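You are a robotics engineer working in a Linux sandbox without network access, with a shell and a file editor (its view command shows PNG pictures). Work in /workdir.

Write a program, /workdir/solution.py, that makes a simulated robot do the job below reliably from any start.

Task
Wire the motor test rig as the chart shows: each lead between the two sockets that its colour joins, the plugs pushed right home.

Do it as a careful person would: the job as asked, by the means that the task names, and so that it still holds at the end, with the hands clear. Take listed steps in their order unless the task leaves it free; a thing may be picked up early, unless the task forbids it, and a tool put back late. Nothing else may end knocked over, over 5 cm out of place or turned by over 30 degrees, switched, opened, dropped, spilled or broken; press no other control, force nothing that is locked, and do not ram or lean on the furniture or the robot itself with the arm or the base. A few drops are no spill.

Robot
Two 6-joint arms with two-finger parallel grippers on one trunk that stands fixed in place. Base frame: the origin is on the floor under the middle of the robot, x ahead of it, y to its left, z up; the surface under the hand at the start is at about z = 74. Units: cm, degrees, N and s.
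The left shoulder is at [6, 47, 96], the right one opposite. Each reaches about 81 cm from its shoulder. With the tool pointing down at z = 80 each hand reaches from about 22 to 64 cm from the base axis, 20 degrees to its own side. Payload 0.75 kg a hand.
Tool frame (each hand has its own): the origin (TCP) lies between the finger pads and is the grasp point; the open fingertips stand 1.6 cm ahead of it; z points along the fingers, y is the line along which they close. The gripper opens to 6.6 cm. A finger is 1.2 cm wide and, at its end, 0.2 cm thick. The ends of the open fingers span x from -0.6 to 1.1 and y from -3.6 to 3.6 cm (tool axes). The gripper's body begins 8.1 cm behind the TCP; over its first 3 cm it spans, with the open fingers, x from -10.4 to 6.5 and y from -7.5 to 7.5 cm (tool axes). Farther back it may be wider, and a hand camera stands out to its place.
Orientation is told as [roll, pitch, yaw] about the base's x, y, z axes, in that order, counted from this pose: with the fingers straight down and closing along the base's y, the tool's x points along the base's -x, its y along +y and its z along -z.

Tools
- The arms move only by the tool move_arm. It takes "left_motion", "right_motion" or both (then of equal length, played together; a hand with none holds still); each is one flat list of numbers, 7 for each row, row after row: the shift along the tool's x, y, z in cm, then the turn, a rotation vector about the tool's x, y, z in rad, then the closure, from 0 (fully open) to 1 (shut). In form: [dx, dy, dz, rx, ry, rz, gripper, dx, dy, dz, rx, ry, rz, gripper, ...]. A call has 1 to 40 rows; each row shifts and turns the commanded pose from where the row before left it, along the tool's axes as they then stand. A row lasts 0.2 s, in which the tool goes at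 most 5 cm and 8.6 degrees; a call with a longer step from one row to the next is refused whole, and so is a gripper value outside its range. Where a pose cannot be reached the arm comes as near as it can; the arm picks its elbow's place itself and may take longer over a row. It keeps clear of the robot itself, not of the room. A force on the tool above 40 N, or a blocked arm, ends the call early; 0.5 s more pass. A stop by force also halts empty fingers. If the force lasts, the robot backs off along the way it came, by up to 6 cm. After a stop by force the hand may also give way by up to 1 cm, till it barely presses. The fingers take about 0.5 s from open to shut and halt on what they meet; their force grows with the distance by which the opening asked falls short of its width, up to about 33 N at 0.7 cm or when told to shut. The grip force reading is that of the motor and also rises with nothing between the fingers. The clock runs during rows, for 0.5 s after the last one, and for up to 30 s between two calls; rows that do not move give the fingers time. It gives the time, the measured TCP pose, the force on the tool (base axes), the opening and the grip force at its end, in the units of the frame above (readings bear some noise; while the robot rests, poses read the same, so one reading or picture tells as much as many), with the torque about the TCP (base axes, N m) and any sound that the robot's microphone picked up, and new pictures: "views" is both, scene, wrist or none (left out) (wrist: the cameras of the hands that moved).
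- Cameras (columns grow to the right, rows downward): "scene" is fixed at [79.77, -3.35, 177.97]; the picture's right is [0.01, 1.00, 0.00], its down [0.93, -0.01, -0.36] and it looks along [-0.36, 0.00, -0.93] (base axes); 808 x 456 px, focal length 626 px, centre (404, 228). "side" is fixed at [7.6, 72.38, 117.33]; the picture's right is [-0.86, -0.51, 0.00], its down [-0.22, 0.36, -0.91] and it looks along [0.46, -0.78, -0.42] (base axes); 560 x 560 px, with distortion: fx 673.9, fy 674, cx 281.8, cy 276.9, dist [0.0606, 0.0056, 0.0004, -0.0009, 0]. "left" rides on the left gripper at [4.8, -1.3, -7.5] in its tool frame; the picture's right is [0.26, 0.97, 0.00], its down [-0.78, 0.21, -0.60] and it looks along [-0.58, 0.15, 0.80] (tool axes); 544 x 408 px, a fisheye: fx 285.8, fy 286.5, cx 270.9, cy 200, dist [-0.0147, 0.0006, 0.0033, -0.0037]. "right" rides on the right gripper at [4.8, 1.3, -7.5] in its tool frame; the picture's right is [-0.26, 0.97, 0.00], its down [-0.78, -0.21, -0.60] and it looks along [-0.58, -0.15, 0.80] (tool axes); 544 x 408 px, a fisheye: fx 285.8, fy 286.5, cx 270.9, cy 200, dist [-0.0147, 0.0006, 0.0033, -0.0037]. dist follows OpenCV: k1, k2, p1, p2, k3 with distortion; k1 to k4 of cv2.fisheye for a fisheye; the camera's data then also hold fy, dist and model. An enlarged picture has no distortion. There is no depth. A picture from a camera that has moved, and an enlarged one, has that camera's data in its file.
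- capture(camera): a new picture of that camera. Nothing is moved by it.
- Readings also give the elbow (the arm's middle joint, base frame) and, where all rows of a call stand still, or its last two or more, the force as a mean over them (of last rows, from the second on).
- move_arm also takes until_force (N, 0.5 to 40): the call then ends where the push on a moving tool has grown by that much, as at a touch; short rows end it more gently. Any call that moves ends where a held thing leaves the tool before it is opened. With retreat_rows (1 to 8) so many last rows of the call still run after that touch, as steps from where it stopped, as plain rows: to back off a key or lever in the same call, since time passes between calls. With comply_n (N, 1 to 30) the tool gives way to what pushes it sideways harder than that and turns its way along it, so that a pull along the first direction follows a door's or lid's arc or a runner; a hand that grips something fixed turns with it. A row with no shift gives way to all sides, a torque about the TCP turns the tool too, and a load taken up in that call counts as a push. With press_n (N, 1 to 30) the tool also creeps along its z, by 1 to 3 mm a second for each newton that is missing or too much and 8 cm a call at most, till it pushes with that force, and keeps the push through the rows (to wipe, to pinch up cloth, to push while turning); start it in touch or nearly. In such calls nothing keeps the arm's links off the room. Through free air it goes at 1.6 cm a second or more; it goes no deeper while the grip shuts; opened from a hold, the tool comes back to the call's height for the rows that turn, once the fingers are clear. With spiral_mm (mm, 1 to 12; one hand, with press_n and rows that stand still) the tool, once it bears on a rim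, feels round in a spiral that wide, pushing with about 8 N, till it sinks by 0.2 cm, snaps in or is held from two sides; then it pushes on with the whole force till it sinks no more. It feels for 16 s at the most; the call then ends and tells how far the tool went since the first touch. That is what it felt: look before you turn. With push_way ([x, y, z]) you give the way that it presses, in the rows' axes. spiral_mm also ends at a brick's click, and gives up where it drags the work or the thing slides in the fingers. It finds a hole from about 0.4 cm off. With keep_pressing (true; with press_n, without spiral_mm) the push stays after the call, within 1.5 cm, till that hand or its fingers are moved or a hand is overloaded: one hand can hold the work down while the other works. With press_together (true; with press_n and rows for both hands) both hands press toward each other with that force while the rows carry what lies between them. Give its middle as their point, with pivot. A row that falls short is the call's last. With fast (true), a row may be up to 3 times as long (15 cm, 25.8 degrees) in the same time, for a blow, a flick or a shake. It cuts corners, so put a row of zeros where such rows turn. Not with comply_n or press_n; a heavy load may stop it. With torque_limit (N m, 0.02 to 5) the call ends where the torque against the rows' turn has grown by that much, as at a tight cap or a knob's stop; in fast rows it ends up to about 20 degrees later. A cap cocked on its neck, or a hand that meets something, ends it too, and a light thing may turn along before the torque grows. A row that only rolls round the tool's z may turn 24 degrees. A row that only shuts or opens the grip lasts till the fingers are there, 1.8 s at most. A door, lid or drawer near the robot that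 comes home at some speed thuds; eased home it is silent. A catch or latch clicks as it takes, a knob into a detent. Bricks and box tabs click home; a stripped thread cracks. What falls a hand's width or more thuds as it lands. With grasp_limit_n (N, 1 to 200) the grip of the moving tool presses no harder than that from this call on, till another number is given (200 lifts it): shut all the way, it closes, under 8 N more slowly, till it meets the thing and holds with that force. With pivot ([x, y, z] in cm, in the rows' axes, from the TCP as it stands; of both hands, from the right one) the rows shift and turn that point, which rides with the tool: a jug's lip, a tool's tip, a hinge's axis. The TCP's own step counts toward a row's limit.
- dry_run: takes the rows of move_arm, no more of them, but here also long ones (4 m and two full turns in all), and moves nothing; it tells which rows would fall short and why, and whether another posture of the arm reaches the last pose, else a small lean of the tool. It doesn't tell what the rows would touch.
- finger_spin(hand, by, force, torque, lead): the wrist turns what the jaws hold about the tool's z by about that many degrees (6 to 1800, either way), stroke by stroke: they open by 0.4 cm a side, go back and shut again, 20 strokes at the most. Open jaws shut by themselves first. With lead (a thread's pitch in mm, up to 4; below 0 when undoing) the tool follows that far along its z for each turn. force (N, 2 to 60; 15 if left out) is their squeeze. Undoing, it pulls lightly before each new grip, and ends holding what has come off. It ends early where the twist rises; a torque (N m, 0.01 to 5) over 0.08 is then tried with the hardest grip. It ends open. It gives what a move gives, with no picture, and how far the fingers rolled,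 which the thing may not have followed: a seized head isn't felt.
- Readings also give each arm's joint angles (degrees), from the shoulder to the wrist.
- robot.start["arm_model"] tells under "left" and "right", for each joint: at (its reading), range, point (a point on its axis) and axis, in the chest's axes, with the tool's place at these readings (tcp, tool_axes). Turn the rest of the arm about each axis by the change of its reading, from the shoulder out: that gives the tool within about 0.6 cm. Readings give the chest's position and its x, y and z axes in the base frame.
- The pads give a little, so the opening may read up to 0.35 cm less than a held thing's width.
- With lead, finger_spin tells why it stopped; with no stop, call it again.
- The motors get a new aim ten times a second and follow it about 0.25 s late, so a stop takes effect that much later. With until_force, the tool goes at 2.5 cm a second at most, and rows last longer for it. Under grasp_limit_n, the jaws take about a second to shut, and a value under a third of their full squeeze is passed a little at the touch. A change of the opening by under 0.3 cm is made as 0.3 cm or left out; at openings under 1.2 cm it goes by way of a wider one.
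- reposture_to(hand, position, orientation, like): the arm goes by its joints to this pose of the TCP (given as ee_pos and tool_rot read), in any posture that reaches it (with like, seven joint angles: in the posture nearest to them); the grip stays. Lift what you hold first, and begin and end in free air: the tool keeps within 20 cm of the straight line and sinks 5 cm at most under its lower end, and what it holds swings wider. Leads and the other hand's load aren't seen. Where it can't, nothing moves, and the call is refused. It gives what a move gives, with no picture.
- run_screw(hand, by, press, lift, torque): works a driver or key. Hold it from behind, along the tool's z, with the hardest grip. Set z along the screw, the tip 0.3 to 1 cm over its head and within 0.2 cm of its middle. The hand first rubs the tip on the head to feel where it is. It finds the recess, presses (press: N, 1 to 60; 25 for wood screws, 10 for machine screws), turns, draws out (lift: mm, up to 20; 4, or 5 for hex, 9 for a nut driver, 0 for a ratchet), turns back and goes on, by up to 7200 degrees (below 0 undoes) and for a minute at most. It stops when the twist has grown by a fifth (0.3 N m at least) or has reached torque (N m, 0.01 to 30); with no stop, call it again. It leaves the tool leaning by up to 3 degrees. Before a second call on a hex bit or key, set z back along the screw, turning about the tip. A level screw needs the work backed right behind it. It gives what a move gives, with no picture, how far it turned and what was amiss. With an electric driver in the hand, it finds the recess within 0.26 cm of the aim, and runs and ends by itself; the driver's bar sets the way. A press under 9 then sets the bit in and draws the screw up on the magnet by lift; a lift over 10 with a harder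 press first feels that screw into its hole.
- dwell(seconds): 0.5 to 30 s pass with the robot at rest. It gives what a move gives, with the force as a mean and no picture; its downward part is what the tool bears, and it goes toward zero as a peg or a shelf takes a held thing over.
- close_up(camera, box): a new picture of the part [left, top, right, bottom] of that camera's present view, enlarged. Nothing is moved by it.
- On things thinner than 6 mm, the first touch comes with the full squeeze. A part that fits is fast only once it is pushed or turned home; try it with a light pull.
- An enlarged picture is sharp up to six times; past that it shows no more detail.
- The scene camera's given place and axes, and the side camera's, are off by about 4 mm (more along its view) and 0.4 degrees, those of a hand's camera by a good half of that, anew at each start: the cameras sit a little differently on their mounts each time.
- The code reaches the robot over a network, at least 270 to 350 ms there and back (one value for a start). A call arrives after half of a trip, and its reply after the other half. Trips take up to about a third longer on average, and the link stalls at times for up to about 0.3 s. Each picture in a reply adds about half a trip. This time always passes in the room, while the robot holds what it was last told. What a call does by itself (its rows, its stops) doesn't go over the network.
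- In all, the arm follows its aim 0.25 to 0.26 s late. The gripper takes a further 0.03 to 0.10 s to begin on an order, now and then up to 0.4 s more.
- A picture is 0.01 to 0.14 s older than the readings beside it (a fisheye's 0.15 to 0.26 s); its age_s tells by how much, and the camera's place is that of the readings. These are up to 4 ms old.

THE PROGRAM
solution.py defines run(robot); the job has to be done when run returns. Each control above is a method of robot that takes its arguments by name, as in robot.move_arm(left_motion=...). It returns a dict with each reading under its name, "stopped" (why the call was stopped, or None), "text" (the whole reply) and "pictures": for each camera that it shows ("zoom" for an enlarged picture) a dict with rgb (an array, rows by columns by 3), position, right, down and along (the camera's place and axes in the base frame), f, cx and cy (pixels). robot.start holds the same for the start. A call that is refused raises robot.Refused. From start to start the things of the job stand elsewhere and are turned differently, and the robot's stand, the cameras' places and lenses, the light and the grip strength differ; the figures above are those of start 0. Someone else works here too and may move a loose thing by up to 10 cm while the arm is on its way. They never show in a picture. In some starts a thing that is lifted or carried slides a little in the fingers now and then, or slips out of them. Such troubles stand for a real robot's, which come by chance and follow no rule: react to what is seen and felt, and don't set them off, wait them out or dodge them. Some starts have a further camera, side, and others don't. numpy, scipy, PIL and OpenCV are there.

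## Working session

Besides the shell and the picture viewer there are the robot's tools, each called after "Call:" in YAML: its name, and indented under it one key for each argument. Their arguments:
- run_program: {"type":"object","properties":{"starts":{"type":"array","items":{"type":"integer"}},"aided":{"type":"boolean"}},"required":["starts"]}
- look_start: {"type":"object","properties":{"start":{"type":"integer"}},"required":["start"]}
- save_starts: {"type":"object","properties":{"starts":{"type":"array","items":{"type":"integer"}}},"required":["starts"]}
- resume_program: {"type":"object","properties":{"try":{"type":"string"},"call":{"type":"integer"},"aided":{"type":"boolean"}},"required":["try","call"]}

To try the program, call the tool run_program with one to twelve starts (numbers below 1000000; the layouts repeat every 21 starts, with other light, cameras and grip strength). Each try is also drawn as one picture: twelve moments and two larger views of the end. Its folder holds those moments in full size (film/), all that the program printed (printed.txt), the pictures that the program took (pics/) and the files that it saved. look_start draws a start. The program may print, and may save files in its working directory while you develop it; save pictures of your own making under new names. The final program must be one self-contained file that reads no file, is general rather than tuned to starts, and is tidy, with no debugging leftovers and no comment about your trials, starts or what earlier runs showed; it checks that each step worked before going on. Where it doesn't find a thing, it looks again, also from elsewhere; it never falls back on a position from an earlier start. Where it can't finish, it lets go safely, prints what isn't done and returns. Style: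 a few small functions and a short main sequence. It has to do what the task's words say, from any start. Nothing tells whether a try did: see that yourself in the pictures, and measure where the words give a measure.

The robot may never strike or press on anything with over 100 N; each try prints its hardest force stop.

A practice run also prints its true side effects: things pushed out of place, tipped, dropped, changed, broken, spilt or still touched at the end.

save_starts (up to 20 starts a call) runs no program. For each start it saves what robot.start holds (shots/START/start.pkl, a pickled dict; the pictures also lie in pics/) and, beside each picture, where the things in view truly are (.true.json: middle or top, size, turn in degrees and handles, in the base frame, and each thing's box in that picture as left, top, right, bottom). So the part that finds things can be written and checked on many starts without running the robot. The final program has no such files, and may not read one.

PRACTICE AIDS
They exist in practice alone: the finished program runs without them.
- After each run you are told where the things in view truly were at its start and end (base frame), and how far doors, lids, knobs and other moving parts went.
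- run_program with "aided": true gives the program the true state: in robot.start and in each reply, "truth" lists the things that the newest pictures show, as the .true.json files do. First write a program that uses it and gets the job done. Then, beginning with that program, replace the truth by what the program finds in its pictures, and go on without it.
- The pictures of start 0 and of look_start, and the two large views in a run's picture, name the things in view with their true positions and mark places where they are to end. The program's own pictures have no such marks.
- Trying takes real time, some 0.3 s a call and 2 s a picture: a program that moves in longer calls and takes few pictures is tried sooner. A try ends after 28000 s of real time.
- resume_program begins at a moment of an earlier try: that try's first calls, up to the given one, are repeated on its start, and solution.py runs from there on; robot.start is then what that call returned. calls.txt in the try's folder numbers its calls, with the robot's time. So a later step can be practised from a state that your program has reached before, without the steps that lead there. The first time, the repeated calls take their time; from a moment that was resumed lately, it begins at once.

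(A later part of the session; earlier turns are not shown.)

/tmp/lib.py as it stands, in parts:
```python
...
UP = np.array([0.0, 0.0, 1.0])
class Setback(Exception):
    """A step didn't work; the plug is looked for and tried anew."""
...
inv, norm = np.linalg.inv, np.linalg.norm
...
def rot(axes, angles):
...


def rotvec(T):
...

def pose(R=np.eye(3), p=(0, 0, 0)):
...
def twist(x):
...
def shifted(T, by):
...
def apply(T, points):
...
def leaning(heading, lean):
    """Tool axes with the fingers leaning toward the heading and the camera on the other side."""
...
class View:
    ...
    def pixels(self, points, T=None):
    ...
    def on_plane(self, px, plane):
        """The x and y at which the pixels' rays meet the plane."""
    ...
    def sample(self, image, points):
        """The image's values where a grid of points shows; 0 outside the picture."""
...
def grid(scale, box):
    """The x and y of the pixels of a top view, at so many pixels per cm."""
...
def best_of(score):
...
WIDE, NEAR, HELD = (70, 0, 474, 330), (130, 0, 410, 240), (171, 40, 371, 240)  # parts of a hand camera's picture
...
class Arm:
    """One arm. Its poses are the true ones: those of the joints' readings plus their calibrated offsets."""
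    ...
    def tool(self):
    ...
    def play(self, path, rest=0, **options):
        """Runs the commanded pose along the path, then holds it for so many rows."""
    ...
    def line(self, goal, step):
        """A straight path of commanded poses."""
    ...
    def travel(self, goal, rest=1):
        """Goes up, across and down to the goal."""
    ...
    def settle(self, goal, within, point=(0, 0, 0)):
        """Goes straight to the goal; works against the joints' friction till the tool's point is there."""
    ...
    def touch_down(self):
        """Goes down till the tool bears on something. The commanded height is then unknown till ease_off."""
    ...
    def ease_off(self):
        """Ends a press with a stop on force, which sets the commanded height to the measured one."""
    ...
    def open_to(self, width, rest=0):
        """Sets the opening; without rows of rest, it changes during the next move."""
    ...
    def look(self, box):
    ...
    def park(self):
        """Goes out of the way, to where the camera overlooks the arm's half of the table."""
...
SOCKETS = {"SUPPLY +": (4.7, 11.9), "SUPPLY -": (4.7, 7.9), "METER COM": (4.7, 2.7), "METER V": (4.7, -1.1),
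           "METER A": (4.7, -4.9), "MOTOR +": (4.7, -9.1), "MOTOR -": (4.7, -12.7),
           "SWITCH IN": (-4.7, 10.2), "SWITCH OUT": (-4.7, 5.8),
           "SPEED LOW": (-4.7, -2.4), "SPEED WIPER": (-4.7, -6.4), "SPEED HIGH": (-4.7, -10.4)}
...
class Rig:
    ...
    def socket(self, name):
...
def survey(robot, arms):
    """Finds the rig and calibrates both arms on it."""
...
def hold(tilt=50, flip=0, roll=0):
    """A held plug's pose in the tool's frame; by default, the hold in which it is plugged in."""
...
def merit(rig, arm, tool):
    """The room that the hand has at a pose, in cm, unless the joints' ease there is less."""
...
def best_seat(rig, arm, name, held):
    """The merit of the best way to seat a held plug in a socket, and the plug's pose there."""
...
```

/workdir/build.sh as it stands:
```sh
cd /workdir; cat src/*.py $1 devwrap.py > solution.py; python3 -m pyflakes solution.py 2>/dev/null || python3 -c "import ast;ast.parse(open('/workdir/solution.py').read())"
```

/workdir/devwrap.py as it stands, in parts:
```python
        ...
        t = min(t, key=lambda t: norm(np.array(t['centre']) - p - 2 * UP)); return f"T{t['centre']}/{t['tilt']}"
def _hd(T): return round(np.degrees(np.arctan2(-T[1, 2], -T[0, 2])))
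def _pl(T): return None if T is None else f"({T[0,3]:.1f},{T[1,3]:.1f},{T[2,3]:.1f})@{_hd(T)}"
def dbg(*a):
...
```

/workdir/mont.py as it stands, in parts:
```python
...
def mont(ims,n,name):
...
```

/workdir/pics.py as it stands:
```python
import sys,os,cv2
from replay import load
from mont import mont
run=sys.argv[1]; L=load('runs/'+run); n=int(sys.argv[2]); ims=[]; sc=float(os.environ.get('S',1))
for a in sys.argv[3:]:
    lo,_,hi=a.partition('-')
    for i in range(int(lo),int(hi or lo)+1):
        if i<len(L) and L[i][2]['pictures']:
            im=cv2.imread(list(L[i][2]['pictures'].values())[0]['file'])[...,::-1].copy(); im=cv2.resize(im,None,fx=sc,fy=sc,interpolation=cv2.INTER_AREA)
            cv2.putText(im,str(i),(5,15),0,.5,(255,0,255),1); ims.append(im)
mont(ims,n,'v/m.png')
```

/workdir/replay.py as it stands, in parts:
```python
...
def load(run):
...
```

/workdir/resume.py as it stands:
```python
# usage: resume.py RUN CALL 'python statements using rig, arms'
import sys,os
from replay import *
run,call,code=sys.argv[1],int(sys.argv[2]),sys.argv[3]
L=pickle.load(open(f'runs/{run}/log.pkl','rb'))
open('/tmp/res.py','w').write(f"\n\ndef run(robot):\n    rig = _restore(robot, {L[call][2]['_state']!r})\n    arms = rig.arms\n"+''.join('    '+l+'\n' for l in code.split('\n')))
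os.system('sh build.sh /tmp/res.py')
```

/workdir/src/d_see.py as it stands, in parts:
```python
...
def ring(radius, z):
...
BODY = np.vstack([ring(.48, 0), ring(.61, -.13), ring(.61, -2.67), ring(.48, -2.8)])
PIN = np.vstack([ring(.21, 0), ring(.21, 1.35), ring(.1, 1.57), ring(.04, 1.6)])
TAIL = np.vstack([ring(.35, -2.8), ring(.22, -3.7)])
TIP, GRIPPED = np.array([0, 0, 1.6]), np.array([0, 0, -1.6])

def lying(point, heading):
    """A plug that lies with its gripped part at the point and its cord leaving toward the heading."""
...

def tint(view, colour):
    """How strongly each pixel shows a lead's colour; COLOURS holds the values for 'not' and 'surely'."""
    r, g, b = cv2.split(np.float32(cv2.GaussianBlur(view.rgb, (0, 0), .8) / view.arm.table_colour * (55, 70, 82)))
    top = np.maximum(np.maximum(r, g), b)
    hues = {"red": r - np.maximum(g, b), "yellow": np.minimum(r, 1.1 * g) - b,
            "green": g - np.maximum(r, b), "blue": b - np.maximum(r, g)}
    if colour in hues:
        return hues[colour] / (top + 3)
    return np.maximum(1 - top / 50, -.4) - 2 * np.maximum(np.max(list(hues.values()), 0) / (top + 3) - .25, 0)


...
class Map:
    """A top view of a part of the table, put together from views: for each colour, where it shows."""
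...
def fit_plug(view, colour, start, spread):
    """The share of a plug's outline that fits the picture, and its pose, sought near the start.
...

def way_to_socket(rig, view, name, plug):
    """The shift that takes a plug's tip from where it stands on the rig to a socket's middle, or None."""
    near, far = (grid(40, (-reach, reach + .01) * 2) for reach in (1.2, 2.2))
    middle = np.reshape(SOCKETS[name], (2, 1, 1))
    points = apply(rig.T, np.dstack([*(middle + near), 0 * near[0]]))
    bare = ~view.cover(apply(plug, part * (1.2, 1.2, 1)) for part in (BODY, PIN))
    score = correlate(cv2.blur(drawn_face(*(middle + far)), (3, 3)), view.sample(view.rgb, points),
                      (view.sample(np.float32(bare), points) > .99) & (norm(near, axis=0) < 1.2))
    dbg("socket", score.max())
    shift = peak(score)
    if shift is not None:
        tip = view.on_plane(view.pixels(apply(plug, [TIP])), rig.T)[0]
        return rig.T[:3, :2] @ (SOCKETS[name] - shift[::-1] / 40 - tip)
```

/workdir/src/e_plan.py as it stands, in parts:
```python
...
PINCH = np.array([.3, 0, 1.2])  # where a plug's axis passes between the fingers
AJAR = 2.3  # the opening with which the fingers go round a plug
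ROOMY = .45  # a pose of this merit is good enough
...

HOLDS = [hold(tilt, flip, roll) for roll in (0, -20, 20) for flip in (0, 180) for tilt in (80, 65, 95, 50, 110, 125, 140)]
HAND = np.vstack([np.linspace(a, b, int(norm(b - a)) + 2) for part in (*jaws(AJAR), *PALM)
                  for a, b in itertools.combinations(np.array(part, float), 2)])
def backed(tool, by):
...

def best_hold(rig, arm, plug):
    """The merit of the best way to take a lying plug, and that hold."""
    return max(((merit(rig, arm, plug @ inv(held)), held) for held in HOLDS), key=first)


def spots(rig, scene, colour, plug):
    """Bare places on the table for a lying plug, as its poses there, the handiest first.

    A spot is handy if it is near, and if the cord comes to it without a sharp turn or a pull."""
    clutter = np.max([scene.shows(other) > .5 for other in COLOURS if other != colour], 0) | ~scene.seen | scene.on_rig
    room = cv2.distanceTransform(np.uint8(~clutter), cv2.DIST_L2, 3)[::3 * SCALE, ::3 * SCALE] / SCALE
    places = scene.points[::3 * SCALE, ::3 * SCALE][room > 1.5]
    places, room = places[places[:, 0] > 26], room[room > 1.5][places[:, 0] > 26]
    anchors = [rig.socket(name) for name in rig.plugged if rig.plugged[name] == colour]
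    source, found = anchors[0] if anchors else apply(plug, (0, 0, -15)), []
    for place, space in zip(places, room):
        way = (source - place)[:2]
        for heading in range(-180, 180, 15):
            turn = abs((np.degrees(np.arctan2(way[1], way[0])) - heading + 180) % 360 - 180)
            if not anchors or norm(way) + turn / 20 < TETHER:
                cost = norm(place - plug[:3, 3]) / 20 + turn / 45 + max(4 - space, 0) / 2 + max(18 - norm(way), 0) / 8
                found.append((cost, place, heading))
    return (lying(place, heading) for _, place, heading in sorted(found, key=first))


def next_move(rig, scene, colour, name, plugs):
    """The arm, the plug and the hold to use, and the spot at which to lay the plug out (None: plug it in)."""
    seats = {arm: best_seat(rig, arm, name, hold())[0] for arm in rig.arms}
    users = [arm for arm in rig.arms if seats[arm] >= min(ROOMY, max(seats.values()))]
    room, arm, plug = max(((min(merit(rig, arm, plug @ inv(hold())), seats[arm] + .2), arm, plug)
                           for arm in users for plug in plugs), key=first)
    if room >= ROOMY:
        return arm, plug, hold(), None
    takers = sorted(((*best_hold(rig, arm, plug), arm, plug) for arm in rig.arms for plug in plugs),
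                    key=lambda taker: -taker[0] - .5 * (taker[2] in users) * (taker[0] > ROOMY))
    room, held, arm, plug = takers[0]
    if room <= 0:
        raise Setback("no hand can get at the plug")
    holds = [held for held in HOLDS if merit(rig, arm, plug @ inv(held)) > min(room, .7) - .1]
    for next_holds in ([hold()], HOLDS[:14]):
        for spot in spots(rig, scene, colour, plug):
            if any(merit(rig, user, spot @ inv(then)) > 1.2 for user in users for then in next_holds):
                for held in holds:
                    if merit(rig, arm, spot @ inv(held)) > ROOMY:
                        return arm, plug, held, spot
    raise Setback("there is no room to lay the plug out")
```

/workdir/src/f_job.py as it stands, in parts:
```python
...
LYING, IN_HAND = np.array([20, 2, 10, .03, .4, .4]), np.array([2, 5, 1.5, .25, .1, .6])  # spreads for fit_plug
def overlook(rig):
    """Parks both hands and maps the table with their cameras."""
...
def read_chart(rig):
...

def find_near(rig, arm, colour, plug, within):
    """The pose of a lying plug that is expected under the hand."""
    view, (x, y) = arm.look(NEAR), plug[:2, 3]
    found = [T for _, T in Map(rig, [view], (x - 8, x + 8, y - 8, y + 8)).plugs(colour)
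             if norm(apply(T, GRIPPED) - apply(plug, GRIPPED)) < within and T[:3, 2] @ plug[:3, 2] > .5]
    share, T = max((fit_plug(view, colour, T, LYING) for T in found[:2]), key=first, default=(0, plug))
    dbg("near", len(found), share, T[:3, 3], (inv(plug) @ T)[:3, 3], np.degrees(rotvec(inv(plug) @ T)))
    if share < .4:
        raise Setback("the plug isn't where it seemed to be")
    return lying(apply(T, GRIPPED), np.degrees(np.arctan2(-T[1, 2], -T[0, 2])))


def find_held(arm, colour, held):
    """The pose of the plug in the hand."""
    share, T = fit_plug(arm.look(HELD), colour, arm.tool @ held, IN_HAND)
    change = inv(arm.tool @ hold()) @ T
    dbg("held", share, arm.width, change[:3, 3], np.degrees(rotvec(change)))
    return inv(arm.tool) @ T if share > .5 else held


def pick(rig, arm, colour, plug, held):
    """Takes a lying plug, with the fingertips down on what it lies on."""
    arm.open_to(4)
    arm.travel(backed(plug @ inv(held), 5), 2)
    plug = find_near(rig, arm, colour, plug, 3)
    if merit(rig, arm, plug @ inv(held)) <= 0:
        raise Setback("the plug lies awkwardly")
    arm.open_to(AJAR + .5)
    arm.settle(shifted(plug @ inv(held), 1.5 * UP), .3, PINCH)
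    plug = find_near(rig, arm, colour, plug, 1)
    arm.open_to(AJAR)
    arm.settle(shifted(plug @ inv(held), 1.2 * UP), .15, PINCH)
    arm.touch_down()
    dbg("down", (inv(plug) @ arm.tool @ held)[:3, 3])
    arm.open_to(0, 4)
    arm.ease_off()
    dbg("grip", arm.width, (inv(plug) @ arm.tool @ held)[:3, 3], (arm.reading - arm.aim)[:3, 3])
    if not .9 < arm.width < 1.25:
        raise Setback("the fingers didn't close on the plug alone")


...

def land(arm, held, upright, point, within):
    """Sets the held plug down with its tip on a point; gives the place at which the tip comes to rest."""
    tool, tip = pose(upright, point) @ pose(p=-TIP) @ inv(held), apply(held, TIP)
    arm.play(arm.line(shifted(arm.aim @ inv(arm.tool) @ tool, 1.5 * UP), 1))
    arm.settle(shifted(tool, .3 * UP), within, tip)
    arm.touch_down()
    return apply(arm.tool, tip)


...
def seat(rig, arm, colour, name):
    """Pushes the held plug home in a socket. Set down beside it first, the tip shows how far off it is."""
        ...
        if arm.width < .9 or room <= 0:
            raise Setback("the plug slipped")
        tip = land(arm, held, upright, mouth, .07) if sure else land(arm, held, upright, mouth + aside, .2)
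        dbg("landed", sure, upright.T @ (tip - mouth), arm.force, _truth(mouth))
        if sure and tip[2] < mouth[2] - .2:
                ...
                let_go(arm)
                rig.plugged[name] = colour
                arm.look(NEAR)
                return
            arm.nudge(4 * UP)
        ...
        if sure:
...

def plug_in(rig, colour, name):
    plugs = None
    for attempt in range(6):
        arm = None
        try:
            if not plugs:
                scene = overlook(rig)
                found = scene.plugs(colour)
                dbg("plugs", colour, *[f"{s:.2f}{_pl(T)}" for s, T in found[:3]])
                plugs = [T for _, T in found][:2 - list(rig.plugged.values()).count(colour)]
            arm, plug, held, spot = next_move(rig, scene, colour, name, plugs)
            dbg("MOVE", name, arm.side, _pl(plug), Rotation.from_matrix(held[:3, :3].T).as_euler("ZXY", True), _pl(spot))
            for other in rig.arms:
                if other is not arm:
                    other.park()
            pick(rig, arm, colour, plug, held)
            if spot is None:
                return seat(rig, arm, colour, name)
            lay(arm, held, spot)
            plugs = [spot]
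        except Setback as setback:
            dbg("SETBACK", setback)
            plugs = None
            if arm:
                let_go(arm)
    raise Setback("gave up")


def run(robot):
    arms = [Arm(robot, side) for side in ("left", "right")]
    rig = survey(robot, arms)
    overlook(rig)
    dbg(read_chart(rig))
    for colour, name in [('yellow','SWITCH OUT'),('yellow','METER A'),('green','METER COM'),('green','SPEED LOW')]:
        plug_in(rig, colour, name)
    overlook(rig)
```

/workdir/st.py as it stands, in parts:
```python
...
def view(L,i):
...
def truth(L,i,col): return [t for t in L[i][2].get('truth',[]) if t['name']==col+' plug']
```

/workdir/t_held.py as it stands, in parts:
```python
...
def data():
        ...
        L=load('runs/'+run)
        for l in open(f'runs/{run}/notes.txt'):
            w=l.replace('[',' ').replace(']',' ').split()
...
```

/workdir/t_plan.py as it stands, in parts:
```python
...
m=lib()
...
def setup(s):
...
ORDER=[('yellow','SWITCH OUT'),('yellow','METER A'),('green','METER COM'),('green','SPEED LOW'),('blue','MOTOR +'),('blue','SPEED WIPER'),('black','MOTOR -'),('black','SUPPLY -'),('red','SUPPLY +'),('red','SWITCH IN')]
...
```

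```bash
cd /workdir; cat t_plan.py | head -40; cat > t_seat.py <<'E'
from t_plan import *
import t_plan; m=t_plan.m
W=[n for _,n in ORDER]
for s in (9,0,19,3):
    rig,arms,th=setup(s); print(s,rig.T[:2,3],np.degrees(m.rotvec(rig.T))[2].round())
    for n in W:
        out=[]
        for arm in arms:
            rig.plugged={}
            ok=[h for h in range(-110,111,10) if m.merit(rig,arm,m.pose(m.leaning(h,0),rig.socket(n))@m.inv(m.hold()))>.45]
            out.append(f"{arm.side[0]} {ok[0]}..{ok[-1]}" if ok else '-')
        bl=[]
        for o in W:
            if o!=n:
                rig.plugged={o:1}; v=max(m.best_seat(rig,a,n,m.hold())[0] for a in arms)
                if v<.9: bl.append(f'{o}:{v:.1f}')
        print('  ',n,*out,bl)
E
python3 t_seat.py
```

```text
from replay import *
import json,time
from mont import load as ld
m=lib()
class R: pass
RY={}
def setup(s):
    r=R(); r.start=ld(s); arms=[m.Arm(r,k) for k in ('left','right')]
    sc,T=m.search_rig(m.View(r.start['pictures']['scene'])); rig=m.Rig(T,arms)
    th={}
    for f in glob.glob(f'shots/{s}/pics/*.true.json'):
        t=json.load(open(f))
        for x in (t if isinstance(t,list) else t['things']):
            if x['name'].endswith('plug'): th[(x['name'],*x['centre'])]=x
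    return rig,arms,list(th.values())
ORDER=[('yellow','SWITCH OUT'),('yellow','METER A'),('green','METER COM'),('green','SPEED LOW'),('blue','MOTOR +'),('blue','SPEED WIPER'),('black','MOTOR -'),('black','SUPPLY -'),('red','SUPPLY +'),('red','SWITCH IN')]
if __name__=='__main__':
  for s in range(21):
    rig,arms,th=setup(s); line=f'{s:2} y={rig.T[1,3]:5.1f} '
    for c in m.COLOURS:
        line+=c[:3]+':'
        for x in th:
            if x['name']==c+' plug':
                P=m.lying(np.array(x['centre'])+.65*m.rot('Z',x['yaw']+90)[:,0],x['yaw']+90)
                line+='%.1f/%.1f '%tuple(max(0,m.merit(rig,a,P@m.inv(m.hold()))) for a in arms)
    print(line); line='      '; t=time.time()
    for c,n in ORDER:
        o=[m.best_seat(rig,a,n,m.hold()) for a in arms]; rig.plugged[n]=c
        line+=n.split()[1]+':'+'/'.join('-' if q<=0 else '%.1f@%d'%(q,round(np.degrees(np.arctan2(T[1,2],T[0,2])))) for q,T in o)+' '
    print(line)
  print(time.time()-t,len(m.HAND))
9 [ 50.   -14.67] 0.0
   SWITCH OUT l -100..-10 r -40..110 []
   METER A - r -50..90 []
   METER COM - r -40..90 []
   SPEED LOW - r -70..110 []
   MOTOR + - r -60..80 []
   SPEED WIPER - r -80..110 []
   MOTOR - - r -70..90 []
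   SUPPLY - l -70..-30 r -20..90 []
   SUPPLY + l -80..-10 r -10..90 []
   SWITCH IN l -110..0 r -30..110 []
0 [ 50.33 -10.  ] 0.0
   SWITCH OUT l -110..0 r -30..110 []
   METER A - r -40..90 []
   METER COM l -60..-30 r -20..90 ['SPEED LOW:0.7']
   SPEED LOW l -80..-30 r -50..110 []
   MOTOR + - r -50..80 []
   SPEED WIPER - r -60..110 []
   MOTOR - - r -60..90 []
   SUPPLY - l -80..-10 r -10..90 []
   SUPPLY + l -90..0 r 10..80 []
   SWITCH IN l -110..20 r -20..110 []
19 [49.33 -5.  ] 0.0
   SWITCH OUT l -110..20 r -20..110 []
   METER A - r -30..90 []
   METER COM l -80..-10 r -10..90 []
   SPEED LOW l -100..-10 r -40..110 []
   MOTOR + - r -40..80 []
   SPEED WIPER l -90..-20 r -50..110 []
   MOTOR - - r -50..90 []
   SUPPLY - l -90..10 r 10..80 []
   SUPPLY + l -90..20 r 30..70 []
   SWITCH IN l -110..30 r 0..110 []
3 [49.   -5.33] 0.0
   SWITCH OUT l -110..20 r -20..110 []
   METER A - r -30..90 []
   METER COM l -80..-10 r -10..90 []
   SPEED LOW l -100..-10 r -40..110 []
   MOTOR + - r -40..80 []
   SPEED WIPER l -90..-20 r -50..110 []
   MOTOR - - r -50..90 []
   SUPPLY - l -90..10 r 10..80 []
   SUPPLY + l -90..20 r 20..70 []
   SWITCH IN l -110..30 r 0..110 []
```

```bash
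cd /workdir; python3 - <<'E'
p='src/d_see.py'; s=open(p).read()
s=s.replace("PIN = np.vstack([ring(.21, 0), ring(.21, 1.35), ring(.1, 1.57), ring(.04, 1.6)])","PIN = np.vstack([ring(.21, 0), ring(.21, 1.35), ring(.11, 1.56)])")
s=s.replace("TIP, GRIPPED = np.array([0, 0, 1.6])","TIP, GRIPPED = np.array([0, 0, 1.55])")
s=s.replace('''def tint(view''','''def heading_of(plug):
    return np.degrees(np.arctan2(-plug[1, 2], -plug[0, 2]))


def tint(view''')
open(p,'w').write(s)

p='src/e_plan.py'; s=open(p).read()
s=s.replace('''HOLDS = [hold(tilt, flip, roll) for roll in (0, -20, 20) for flip in (0, 180) for tilt in (80, 65, 95, 50, 110, 125, 140)]
''','''TILTS = (80, 65, 95, 50, 110, 125, 140)
PLAIN_HOLDS = [hold(tilt) for tilt in TILTS]  # those from which the hand can turn about the plug to the default
HOLDS = [hold(tilt, flip, roll) for roll in (0, -20, 20) for flip in (0, 180) for tilt in TILTS]
''')
old=s[s.index('def best_hold'):s.index('def spots')]
s=s.replace(old,'''def best_take(rig, arms, plugs, holds):
    """The merit of the best way to take one of these lying plugs, and its arm, plug and hold."""
    return max(((merit(rig, arm, plug @ inv(held)), arm, plug, held)
                for arm, plug, held in itertools.product(arms, plugs, holds)), key=first)


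''')
old=s[s.index('def next_move'):]
s=s.replace(old,'''def next_move(rig, scene, colour, name, plugs):
    """The arm, the plug and the hold to take it with, the spot to set it down at (or None),
    and whether that arm then plugs it in."""
    seats = {arm: best_seat(rig, arm, name, hold())[0] for arm in rig.arms}
    users = [arm for arm in rig.arms if seats[arm] >= min(max(seats.values()), 2 * ROOMY)]
    room, arm, plug, held = best_take(rig, users, plugs, [hold()])
    if room > ROOMY:
        return arm, plug, held, None, True
    for arms, holds in ((users, PLAIN_HOLDS), (rig.arms, HOLDS)):
        room, arm, plug, _ = best_take(rig, arms, plugs, holds)
        plugs_in = holds is PLAIN_HOLDS
        if room <= ROOMY * plugs_in:
            continue
        holds = [held for held in holds if merit(rig, arm, plug @ inv(held)) > min(room, .7) - .1]
        for spot in spots(rig, scene, colour, plug):
            if merit(rig, arm, spot @ inv(hold())) > 1 if plugs_in else all(
                    best_take(rig, users, [spot @ pose(rot("X", turn))], PLAIN_HOLDS[:3])[0] > 1 for turn in (0, -40, 40)):
                room, _, _, held = best_take(rig, [arm], [spot], holds)
                if room > ROOMY:
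                    return arm, plug, held, spot, plugs_in
    raise Setback("no hand can get at the plug")
''')
open(p,'w').write(s)

p='src/f_job.py'; s=open(p).read()
old=s[s.index('def find_near'):s.index('def find_held')]
s=s.replace(old,'''def find_near(rig, arm, colour, plug, within):
    """The pose of a lying plug that is expected under the hand."""
    view, (x, y) = arm.look(NEAR), plug[:2, 3]
    found = [T for _, T in Map(rig, [view], (x - 8, x + 8, y - 8, y + 8)).plugs(colour)
             if norm(apply(T, GRIPPED) - apply(plug, GRIPPED)) < within and T[:3, 2] @ plug[:3, 2] > .7 - within / 4]
    share, T = max((fit_plug(view, colour, T, LYING) for T in found[:2] or [plug]), key=first)
    dbg("near", len(found), share, T[:3, 3], (inv(plug) @ T)[:3, 3], np.degrees(rotvec(inv(plug) @ T)))
    if share < .4:
        raise Setback("the plug isn't where it seemed to be")
    return lying(apply(T, GRIPPED), heading_of(T))


''')
old=s[s.index('def pick('):s.index('def land(')]
s=s.replace(old,'''def pinch(arm, plug, held):
    """Closes the fingers, which are on both sides of a lying plug, with their tips down on what it lies on."""
    arm.settle(shifted(plug @ inv(held), .5 * UP), .2, PINCH)
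    arm.touch_down()
    arm.open_to(0, 4)
    arm.ease_off()
    dbg("grip", arm.width, (inv(plug) @ arm.tool @ held)[:3, 3])
    if not .9 < arm.width < 1.25:
        raise Setback("the fingers didn't close on the plug alone")


def pick(rig, arm, colour, plug, held):
    arm.open_to(4)
    arm.travel(backed(plug @ inv(held), 5), 2)
    plug = find_near(rig, arm, colour, plug, 3)
    if merit(rig, arm, plug @ inv(held)) <= 0:
        raise Setback("the plug lies awkwardly")
    arm.open_to(AJAR + .5)
    arm.settle(shifted(plug @ inv(held), 1.5 * UP), .3, PINCH)
    plug = find_near(rig, arm, colour, plug, 1)
    arm.open_to(AJAR)
    pinch(arm, plug, held)


def set_down(arm, held, spot):
    """Lowers the held plug onto a spot; gives the pose in which it lies."""
    arm.travel(shifted(spot @ inv(held), 3 * UP))
    arm.settle(shifted(spot @ inv(held), UP), .5, PINCH)
    arm.touch_down()
    arm.ease_off()
    return lying((*apply(arm.tool, PINCH)[:2], spot[2, 3]), heading_of(arm.tool @ held))


def turn_grip(rig, arm, colour, plug):
    """Takes the default hold on a plug that has been set down, while the loosened fingers keep it from turning."""
    arm.open_to(1.6, 2)
    arm.play(arm.line(arm.aim @ inv(arm.tool) @ plug @ inv(hold()), .5))
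    seen = find_near(rig, arm, colour, plug, 1.5)
    pinch(arm, lying(apply(seen, GRIPPED), heading_of(plug)), hold())


def let_go(arm):
    arm.open_to(AJAR + .2, 2)
    arm.play(arm.line(backed(arm.aim, 5), 1))


''')
old=s[s.index('def plug_in'):]
s=s.replace(old,'''def plug_in(rig, colour, name):
    plugs = None
    for attempt in range(6):
        arm = None
        try:
            if not plugs:
                scene = overlook(rig)
                found = scene.plugs(colour)
                dbg("plugs", colour, *[f"{s:.2f}{_pl(T)}" for s, T in found[:3]])
                plugs = [T for _, T in found][:2 - list(rig.plugged.values()).count(colour)]
                if not plugs:
                    raise Setback("no plug is in sight")
            arm, plug, held, spot, plugs_in = next_move(rig, scene, colour, name, plugs)
            dbg("MOVE", name, arm.side, _pl(plug), Rotation.from_matrix(held[:3, :3].T).as_euler("ZXY", True), _pl(spot), plugs_in)
            for other in rig.arms:
                if other is not arm:
                    other.park()
            pick(rig, arm, colour, plug, held)
            if spot is not None:
                plug = set_down(arm, held, spot)
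                if plugs_in:
                    turn_grip(rig, arm, colour, plug)
            if plugs_in:
                return seat(rig, arm, colour, name)
            let_go(arm)
            plugs = [find_near(rig, arm, colour, plug, 4)]
        except Setback as setback:
            dbg("SETBACK", setback)
            plugs = None
            if arm:
                let_go(arm)
    dbg("GAVE UP", name)


def run(robot):
    arms = [Arm(robot, side) for side in ("left", "right")]
    rig = survey(robot, arms)
    overlook(rig)
    dbg(read_chart(rig))
    for colour, name in _ORDER:
        plug_in(rig, colour, name)
    overlook(rig)
''')
s=s.replace('''                rig.plugged[name] = colour
''','''                rig.plugged[name] = colour
                dbg("DONE", name)
''')
open(p,'w').write(s)
p='devwrap.py'; s=open(p).read()
s=s.replace("def _hd(T)","""_ORDER=[('yellow','SWITCH OUT'),('yellow','METER A'),('green','METER COM'),('green','SPEED LOW'),('blue','MOTOR +'),('blue','SPEED WIPER'),('black','MOTOR -'),('black','SUPPLY -'),('red','SUPPLY +'),('red','SWITCH IN')]
def _hd(T)""")
open(p,'w').write(s)
E
python3 resume.py 019_start9 62 "rig.plugged['SWITCH OUT']='yellow'
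for colour, name in _ORDER[1:4]: plug_in(rig, colour, name)"; grep -n close_up runs/019_start9/calls.txt | sed -n '28,36p'; head -3 runs/019_start9/calls.txt; tail -1 runs/019_start9/calls.txt
```

```text
82:82 149.2 s close_up
85:85 152.3 s close_up
103:103 173.7 s close_up
106:106 176.9 s close_up
119:119 199.4 s close_up
121:121 205.1 s close_up
122:122 205.5 s close_up
123:123 206.0 s close_up
124:124 206.5 s close_up
1 4.3 s move_arm
2 6.9 s move_arm
3 10.9 s move_arm
197 360.9 s move_arm
```

Call:
resume_program:
  try: "019_start9"
  call: 119
  aided: true

```text
start 9: the program ran to its end; ended at 946 s after 458 calls; force stops 0; side effects: none; picture: runs/020_start9/film.png
truly, at the start (base frame, cm): red lead middle [60.7, 28.1, 74.2]; red plug middle [49.7, 30.5, 74.6], turned -91.0 degrees; red plug middle [49.6, 26.3, 74.6], turned -91.0 degrees; yellow lead middle [53.9, 15.6, 74.2]; yellow plug middle [42.7, 16.5, 74.6], turned -84.0 degrees; yellow plug middle [43.2, 12.3, 74.6], turned -84.0 degrees; green lead middle [58.8, 7.9, 74.2]; green plug middle [47.6, 8.4, 74.6], turned -82.0 degrees; green plug middle [48.2, 4.2, 74.6], turned -82.0 degrees; blue lead middle [62.4, -36.4, 74.3]; blue plug middle [53.9, -32.9, 74.6], turned -90.0 degrees; blue plug middle [53.9, -37.1, 74.6], turned -90.0 degrees; black lead middle [53.3, -48.7, 74.2]; black plug middle [42.3, -46.7, 74.6], turned -90.0 degrees; black plug middle [42.3, -50.8, 74.6], turned -90.0 degrees
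truly, at the end (base frame, cm): red lead middle [60.7, 28.1, 74.2]; red plug middle [49.7, 30.5, 74.6], turned -91.0 degrees; red plug middle [49.6, 26.3, 74.6], turned -91.0 degrees; yellow lead middle [48.0, -14.9, 79.9]; yellow plug middle [37.4, -17.2, 75.2], turned -19.0 degrees; yellow plug middle [54.0, -20.0, 79.3], turned 26.0 degrees; green lead middle [47.0, -13.6, 79.9]; green plug middle [54.0, -12.4, 79.3], turned -76.0 degrees; green plug middle [45.0, -13.8, 77.0], turned 120.0 degrees; blue lead middle [62.4, -36.4, 74.3]; blue plug middle [53.9, -32.9, 74.6], turned -90.0 degrees; blue plug middle [53.9, -37.1, 74.6], turned -90.0 degrees; black lead middle [53.3, -48.7, 74.2]; black plug middle [42.3, -46.7, 74.6], turned -90.0 degrees; black plug middle [42.3, -50.8, 74.6], turned -90.0 degrees
```

```bash
cd /workdir; cat > nt.sh <<'E'
# nt.sh RUN [from-line] [count]
cut -c1-170 runs/$1/notes.txt | sed -n "${2:-1},\$p" | grep -v -e 'settle [0-6] ' -e '^ ' -e "near [1-9] 0.[6-9]" -e 'socket 0.[7-9]' -e 'held 0.[7-9]' -e '\] [lr][a-z]* -\?[0-9]* [0-9]* [0-9]*$' | head -${3:-200}
E
sh nt.sh 020_start9
```

```text
[5] plugs yellow 1.21(39.7,7.1,74.5)@-30 0.79(57.9,1.5,74.5)@180 0.64(54.8,1.0,74.5)@165
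[5] MOVE METER A left (39.7,7.1,74.5)@-30 [  -0.    0. -110.] (34.6,-2.0,74.5)@-30 False
[17] grip 1.1 [-0.09  0.07 -0.1 ]
[24] MOVE METER A right (34.7,-2.1,74.6)@-25 [ -0.   0. -95.] (39.0,-37.4,74.5)@90 True
[27] near 1 0.55 [34.8  -1.9  74.54] [-0.01  0.22 -0.05] [-2.33 -0.56 -6.67]
[34] grip 1.01 [-0.29 -0.05 -0.03]
[46] grip 1.03 [-0.  -0.   0.2]
[50] seat METER A 1.53 -20.0
[55] landed False [ 0.09 -0.74  0.  ] [-5.9 -3.5  5.8] T[53.8, -20.9, 80.8]/1
[56] way 0.73 [0.03 0.87 0.  ] [0.12 0.11 0.06]
[59] seat METER A 1.53 -20.0
[62] landed True [-0.14  0.21 -0.12] [-5.5 -5.   6.4] T[54.4, -20.0, 80.8]/1
[63] way 0.75 [ 0.35 -0.13  0.  ] [ 0.23  0.16 -0.04]
[66] seat METER A 1.53 -20.0
[72] landed True [0.03 0.   0.5 ] [-1.9 -0.8  6.9] T[54.1, -20.1, 80.3]/2
[74]   bear 9 [-0.05 -0.   -0.67] [-0.4 -1.9  5. ] False T[54.1, -20.1, 80.1]/2
[75]   bear 15 [-0.05  0.01 -0.83] [ 2.7  2.5 12.2] False T[54.1, -20.1, 79.9]/3
[76]   bear 20 [-0.03 -0.01 -0.98] [ 0.1 -0.4 16.7] False T[54.1, -20.1, 79.8]/2
[77]   bear 24 [-0.06 -0.01 -1.05] [ 4.   3.2 21. ] False T[54.0, -20.1, 79.7]/2
[78]   bear 26 [-0.13  0.02 -1.56] [-3.6 -2.2 20.3] True T[54.0, -20.0, 79.2]/1
[81] DONE METER A
[87] plugs green 1.18(46.8,8.5,74.5)@15 1.17(47.5,4.3,74.5)@15 0.56(53.0,9.5,74.5)@180
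[87] MOVE METER COM left (46.8,8.5,74.5)@15 [  20.    0. -110.] (34.6,-0.6,74.5)@30 False
[96] grip 1.09 [ 0.18 -0.1  -0.22]
[103] MOVE METER COM right (35.5,-0.9,74.6)@59 [ -0.   0. -95.] (36.0,-22.4,74.5)@90 True
[115] grip 1.03 [-0.32 -0.15 -0.02]
[128] grip 1.04 [-0.06  0.13  0.07]
[132] seat METER COM 0.51 10.0
[136] landed False [-0.69 -0.81  0.02] [-6.  -4.   6.2] T[55.0, -13.2, 80.8]/2
[137] socket 0.60827243
[137] way 0.71 [0.73 0.83 0.  ] [ 0.16  0.03 -0.02]
[140] seat METER COM 0.51 10.0
[147] landed True [-0.11  0.05  0.54] [-7.8 -7.   6.3] T[54.1, -12.4, 80.4]/3
[149]   bear 9 [ 0.08  0.05 -0.5 ] [ 1.7 -0.9  4.7] False T[54.1, -12.4, 80.4]/3
[150]   bear 15 [ 0.   -0.02 -0.95] [3.3 1.8 8.3] False T[54.1, -12.4, 79.9]/2
[151]   bear 20 [-0.05 -0.03 -1.22] [ 0.7  1.1 17.2] False T[54.1, -12.4, 79.6]/2
[152]   bear 24 [-0.15 -0.06 -1.64] [ 0.7  0.9 20.2] True T[54.0, -12.4, 79.2]/1
[155] DONE METER COM
[161] plugs green 1.24(49.3,4.3,74.5)@-135 0.53(45.7,-13.2,75.5)@45 0.50(46.0,-12.9,78.7)@45
[161] MOVE SPEED LOW left (49.3,4.3,74.5)@-135 [ -20.    0. -110.] (34.6,-2.0,74.5)@-30 False
[163] near 0 0.69 [48.99  4.42 74.56] [ 0.01 -0.24 -0.14] [-1.05  0.25 -2.22]
[177] grip 1.09 [ 0.23 -0.08 -0.  ]
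[184] MOVE SPEED LOW right (34.5,-0.6,74.6)@-27 [ -0.   0. -95.] (32.6,1.8,74.5)@-75 True
[196] grip 1.01 [-0.3   0.18  0.03]
[211] grip 1.04 [-0.03  0.62  0.53]
[215] seat SPEED LOW 1.53 -20.0
[219] landed False [-0.7  -0.44 -0.06] [-3.8 -4.7  5.6] T[45.3, -18.5, 80.8]/1
[220] socket 0.36455303
[223] held 0.59 1.04 [ 0.33 -0.01  0.02] [ 1.14 -2.36 -0.77]
[223] seat SPEED LOW 1.53 -20.0
[229] landed False [-0.74 -0.39 -0.09] [-0.6 -1.1  5.3] T[45.4, -18.5, 80.8]/4
[230] socket 0.45999387
[233] held 0.62 1.03 [ 0.34 -0.    0.01] [ 1.05 -1.88 -0.9 ]
[233] seat SPEED LOW 1.53 -20.0
[237] landed False [-0.62 -0.27 -0.08] [-3.9 -3.2  6.7] T[45.4, -18.3, 80.8]/3
[238] socket 0.45103815
[241] seat SPEED LOW 1.53 -20.0
[246] landed False [-0.73 -0.21 -0.05] [-3.9 -2.5  7.3] T[45.5, -18.3, 80.8]/3
[247] socket 0.48020273
[250] seat SPEED LOW 1.53 -20.0
[254] landed False [-0.6  -0.36 -0.09] [-2.5 -0.7  6.7] T[45.3, -18.4, 80.8]/3
[255] socket 0.4365786
[258] seat SPEED LOW 1.53 -20.0
[263] landed False [-0.84 -0.32 -0.08] [-4.  -4.2  6.3] T[45.6, -18.4, 80.8]/3
[264] socket 0.48703545
[266] SETBACK the plug didn't snap in
[274] plugs green 1.21(38.8,-16.1,74.5)@90 0.64(39.5,-9.9,74.5)@-105 0.58(54.0,-8.3,75.5)@-135
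[274] MOVE SPEED LOW right (38.8,-16.1,74.5)@90 [ -0.   0. -80.] (36.0,-25.4,74.5)@90 True
[280] near 0 0.19 [ 38.84 -16.36  74.55] [-0.   -0.05  0.14] [-0.77  0.01 -0.27]
[280] SETBACK the plug isn't where it seemed to be
[288] plugs green 1.18(37.3,-15.6,74.5)@75 0.60(39.9,-9.4,74.5)@-120 0.57(54.1,-8.3,75.5)@-135
[288] MOVE SPEED LOW right (37.3,-15.6,74.5)@75 [ -0.   0. -80.] (36.0,-25.4,74.5)@90 True
[298] grip 1.1 [-0.29  0.11 -0.17]
[309] grip 1.04 [-0.08  0.19  0.16]
[313] seat SPEED LOW 1.53 -20.0
[317] landed False [ 0.76 -0.24 -0.08] [-3.4 -4.   6.1] T[44.1, -17.8, 80.8]/2
[318] socket 0.47901666
[321] seat SPEED LOW 1.53 -20.0
[327] landed False [ 0.6  -0.09 -0.1 ] [-4.5 -3.2  6.7] T[44.3, -17.8, 80.8]/2
[328] socket 0.5251174
[331] seat SPEED LOW 1.53 -20.0
[336] landed False [ 0.61 -0.19 -0.07] [-3.9 -4.   6.6] T[44.2, -17.8, 80.8]/3
[337] socket 0.5109901
[340] seat SPEED LOW 1.53 -20.0
[344] landed False [ 0.77 -0.19 -0.08] [-4.1 -4.8  7.6] T[44.1, -17.8, 80.8]/3
[345] socket 0.5389724
[348] seat SPEED LOW 1.53 -20.0
[352] landed False [ 0.62 -0.23 -0.1 ] [-4.5 -3.3  8.1] T[44.2, -17.9, 80.8]/4
[353] socket 0.55106497
[356] seat SPEED LOW 1.53 -20.0
[361] landed False [ 0.69 -0.25 -0.07] [-4.  -5.1  7.5] T[44.2, -17.8, 80.8]/2
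[362] socket 0.5393901
[364] SETBACK the plug didn't snap in
[372] plugs green 1.22(37.9,-14.3,74.5)@90 0.67(37.8,-8.1,74.5)@-90 0.48(43.8,-8.6,74.5)@150
[372] MOVE SPEED LOW right (37.9,-14.3,74.5)@90 [ -0.   0. -95.] (36.0,-25.4,74.5)@90 True
[382] grip 1.03 [-0.34 -0.08 -0.3 ]
[394] grip 1.04 [-0.04 -0.1   0.04]
[398] seat SPEED LOW 1.53 -20.0
[401] landed False [ 0.63  0.41 -0.1 ] [-6.1 -4.9  7.7] T[44.4, -17.2, 80.8]/1
[402] socket 0.57937074
[405] seat SPEED LOW 1.53 -20.0
[410] landed False [ 0.48  0.72 -0.1 ] [-4.  -3.8  6.1] T[44.7, -17.0, 80.8]/3
[411] socket 0.57563484
[414] seat SPEED LOW 1.53 -20.0
[419] landed False [ 0.55  0.61 -0.1 ] [-4.6 -6.8  6.2] T[44.6, -17.1, 80.8]/3
[420] socket 0.5509684
[423] seat SPEED LOW 1.53 -20.0
[427] landed False [ 0.56  0.61 -0.11] [-4.1 -4.   5.5] T[44.5, -17.1, 80.8]/3
[428] socket 0.5450988
[431] seat SPEED LOW 1.53 -20.0
[436] landed False [ 0.6   0.67 -0.19] [-2.7 -2.8  6.4] T[44.5, -17.0, 80.8]/3
[437] socket 0.5801807
[440] seat SPEED LOW 1.53 -20.0
[447] landed False [ 0.49  0.67 -0.08] [-0.6 -0.4  6.5] T[44.6, -17.1, 80.8]/3
[448] socket 0.57773787
[450] SETBACK the plug didn't snap in
[458] plugs green 0.89(45.0,-13.1,75.5)@15 0.59(49.5,-10.7,78.7)@-135 0.48(49.5,-15.2,75.5)@45
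[458] SETBACK no hand can get at the plug
[458] GAVE UP SPEED LOW
```

```bash
cd /workdir; python3 - <<'E'
from st import *
L=load('runs/020_start9'); p=None
for i in range(0,160):
    t=[(x['centre'],x['tilt']) for x in truth(L,i,'yellow')]
    k=[np.round(np.array(c)/1.5).tolist() for c,_ in t]
    if k!=p and i<60: print(i,L[i][0][:4],t)
    p=k
E
S=.6 python3 pics.py 020_start9 4 56 137 220 318 402 86 160 161
```

```text
0 star [([45.0, -9.0, 78.8], 90), ([40.5, 6.2, 74.6], 90)]
18 move [([44.4, -10.0, 78.8], 90), ([36.8, -4.0, 78.5], 87)]
19 move [([44.2, -10.3, 78.8], 90), ([35.7, -2.5, 75.7], 88)]
35 move [([39.9, -15.8, 75.7], 54), ([38.5, -36.6, 79.2], 71)]
36 move [([39.6, -15.8, 75.5], 58), ([38.4, -36.7, 77.1], 71)]
37 move [([38.7, -16.0, 74.7], 82), ([38.3, -36.8, 76.6], 71)]
38 move [([38.7, -16.1, 74.7], 82), ([38.3, -36.8, 75.0], 71)]
40 move [([38.6, -16.1, 74.7], 81), ([38.3, -36.7, 74.6], 90)]
45 move [([38.5, -16.1, 74.8], 81), ([38.4, -36.9, 74.6], 91)]
47 move [([38.5, -16.0, 74.7], 82), ([38.4, -36.9, 78.8], 91)]
49 move [([38.3, -16.8, 75.0], 70), ([54.4, -20.4, 87.5], 2)]
51 move [([38.2, -16.9, 75.3], 63), ([53.4, -20.8, 82.6], 2)]
52 move [([38.2, -16.9, 75.3], 63), ([53.4, -21.0, 81.4], 2)]
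58 move [([38.2, -16.8, 75.4], 62), ([53.5, -21.2, 82.2], 2)]
```

View /workdir/v/m.png

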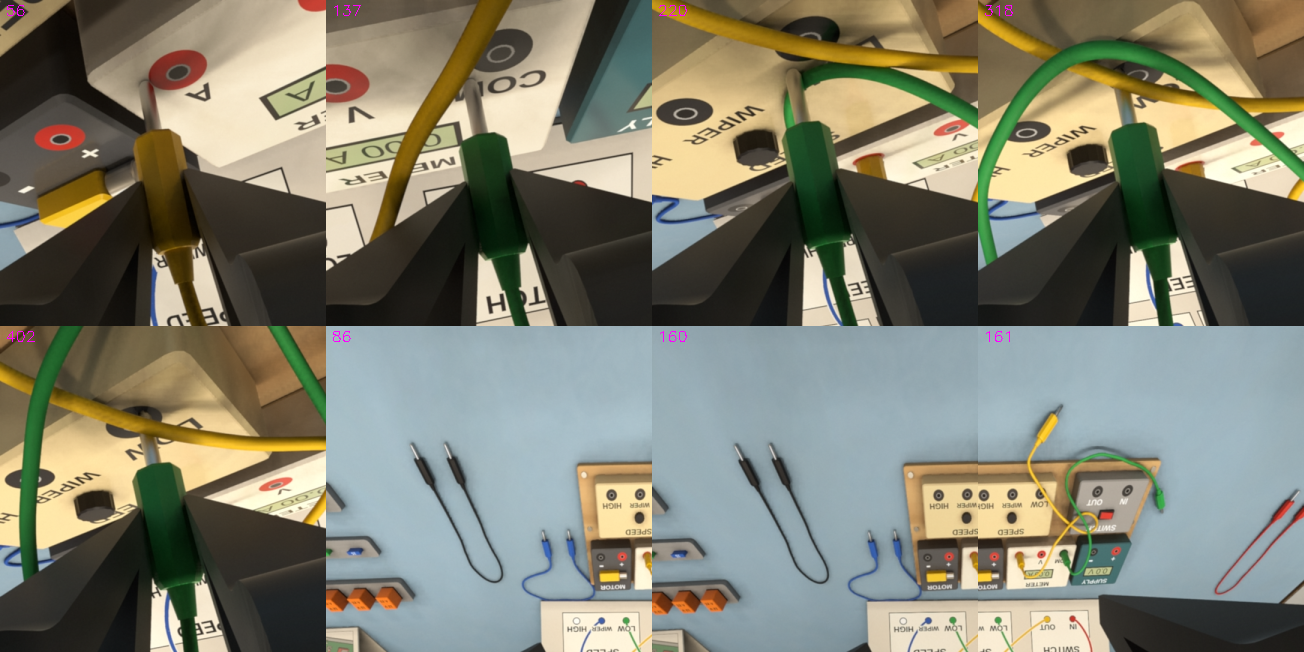

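```bash
cd /workdir; python3 - <<'E'
p='src/d_see.py'; s=open(p).read()
s=s[:s.index('def way_to_socket')]
s+='''def way_to_socket(rig, view, name, plug):
    """The share of a socket's rings that shows, and the shift to its middle from a plug's tip that stands on the rig."""
    x, y = grid(50, (-1.6, 1.61) * 2)
    points = apply(rig.T, np.dstack([x + SOCKETS[name][0], y + SOCKETS[name][1], 0 * x]))
    top = view.sample(cv2.GaussianBlur(np.sqrt(np.float32(view.rgb)), (0, 0), 1), points)
    slopes = cv2.Sobel(top, -1, 0, 1) + 1j * cv2.Sobel(top, -1, 1, 0)
    edges = (slopes ** 2).sum(2)  # with twice their angle, so that it is all one which side is the brighter
    edges /= abs(edges) + 2
    z = (x + 1j * y)[36:-36, 36:-36]
    rings = sum(np.exp(-((abs(z) - radius) / .03) ** 2) for radius in (.75, .3, .23)) * np.exp(-2j * np.angle(z))
    score = (cv2.filter2D(edges.real, -1, rings.real) - cv2.filter2D(edges.imag, -1, rings.imag)) / abs(rings).sum()
    at = best_of(score * (np.hypot(x, y) < .8))
    tip = apply(rig.T, (*view.on_plane(view.pixels(apply(plug, [TIP])), rig.T)[0], 0))
    return score[at], points[at] - tip
'''
open(p,'w').write(s)
E
cat > t_sock.py <<'E'
from st import *
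import sys
ims=[]
for run in sys.argv[1:]:
  L=load('runs/'+run); col='yellow'
  for l in open(f'runs/{run}/notes.txt'):
    w=l.replace('[',' ').replace(']',' ').split()
    if len(w)<3: continue
    if w[1]=='plugs': col=w[2]
    if w[1]=='seat': name=w[2]+' '+w[3]
    if w[1]=='held': H=m.hold()@m.twist(np.r_[np.radians(np.array(w[7:10],float)),np.array(w[4:7],float)])
    if w[1]=='socket':
        i=int(w[0]); rig,arm,v=view(L,i); P=arm.tool@H; sc,way=m.way_to_socket(rig,v,name,P)
        tip=m.apply(rig.T,(*v.on_plane(v.pixels(m.apply(P,[m.TIP])),rig.T)[0],0)); c=tip+way
        im=v.rgb.copy(); a=np.radians(np.arange(0,360,20))
        for q in v.pixels(c+.75*np.c_[np.cos(a),np.sin(a),0*a]): cv2.circle(im,tuple(np.int32(q)),1,(255,0,255),-1)
        im=im[10:190,160:400].copy(); cv2.putText(im,f'{i} {sc:.2f}',(3,15),0,.5,(0,255,255),2); ims.append(im); print(i,w[2][:4],round(sc,2),(m.apply(P,m.TIP)+way-rig.socket(name)),end=' | ')
mont(ims,6,'v/m.png')
E
python3 t_sock.py 019_start9 020_start9
```

```text
9 0.73 0.57 [-0.06 -0.12  0.02] | 25 0.86 0.71 [-0.24 -0.03  0.09] | 46 0.86 0.76 [-0.16 -0.07  0.06] | 56 0.81 0.89 [-0.11  0.17 -0.01] | 63 0.88 0.83 [-0.19  0.22  0.06] | 137 0.60 0.72 [-0.05  0.06 -0.02] | 220 0.36 0.37 [-0.2   0.19  0.07] | 230 0.45 0.39 [-0.15  0.16  0.09] | 238 0.45 0.43 [-0.17  0.19  0.07] | 247 0.48 0.4 [-0.11  0.14  0.05] | 255 0.43 0.41 [-0.19  0.2   0.09] | 264 0.48 0.43 [-0.15  0.2   0.08] | 318 0.47 0.32 [-0.28  0.22  0.09] | 328 0.52 0.34 [-0.28  0.24  0.1 ] | 337 0.51 0.27 [-0.68  0.2   0.06] | 345 0.53 0.25 [-0.72  0.32  0.09] | 353 0.55 0.23 [-0.68  0.39  0.1 ] | 362 0.53 0.25 [-0.74  0.31  0.07] | 402 0.57 0.32 [-0.22  0.21  0.09] | 411 0.57 0.34 [-0.21  0.19  0.1 ] | 420 0.55 0.4 [-0.22  0.17  0.11] | 428 0.54 0.4 [-0.25  0.18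  0.11] | 437 0.58 0.4 [-0.38  0.3   0.19] | 448 0.57 0.41 [-0.19  0.15  0.08] | 
```

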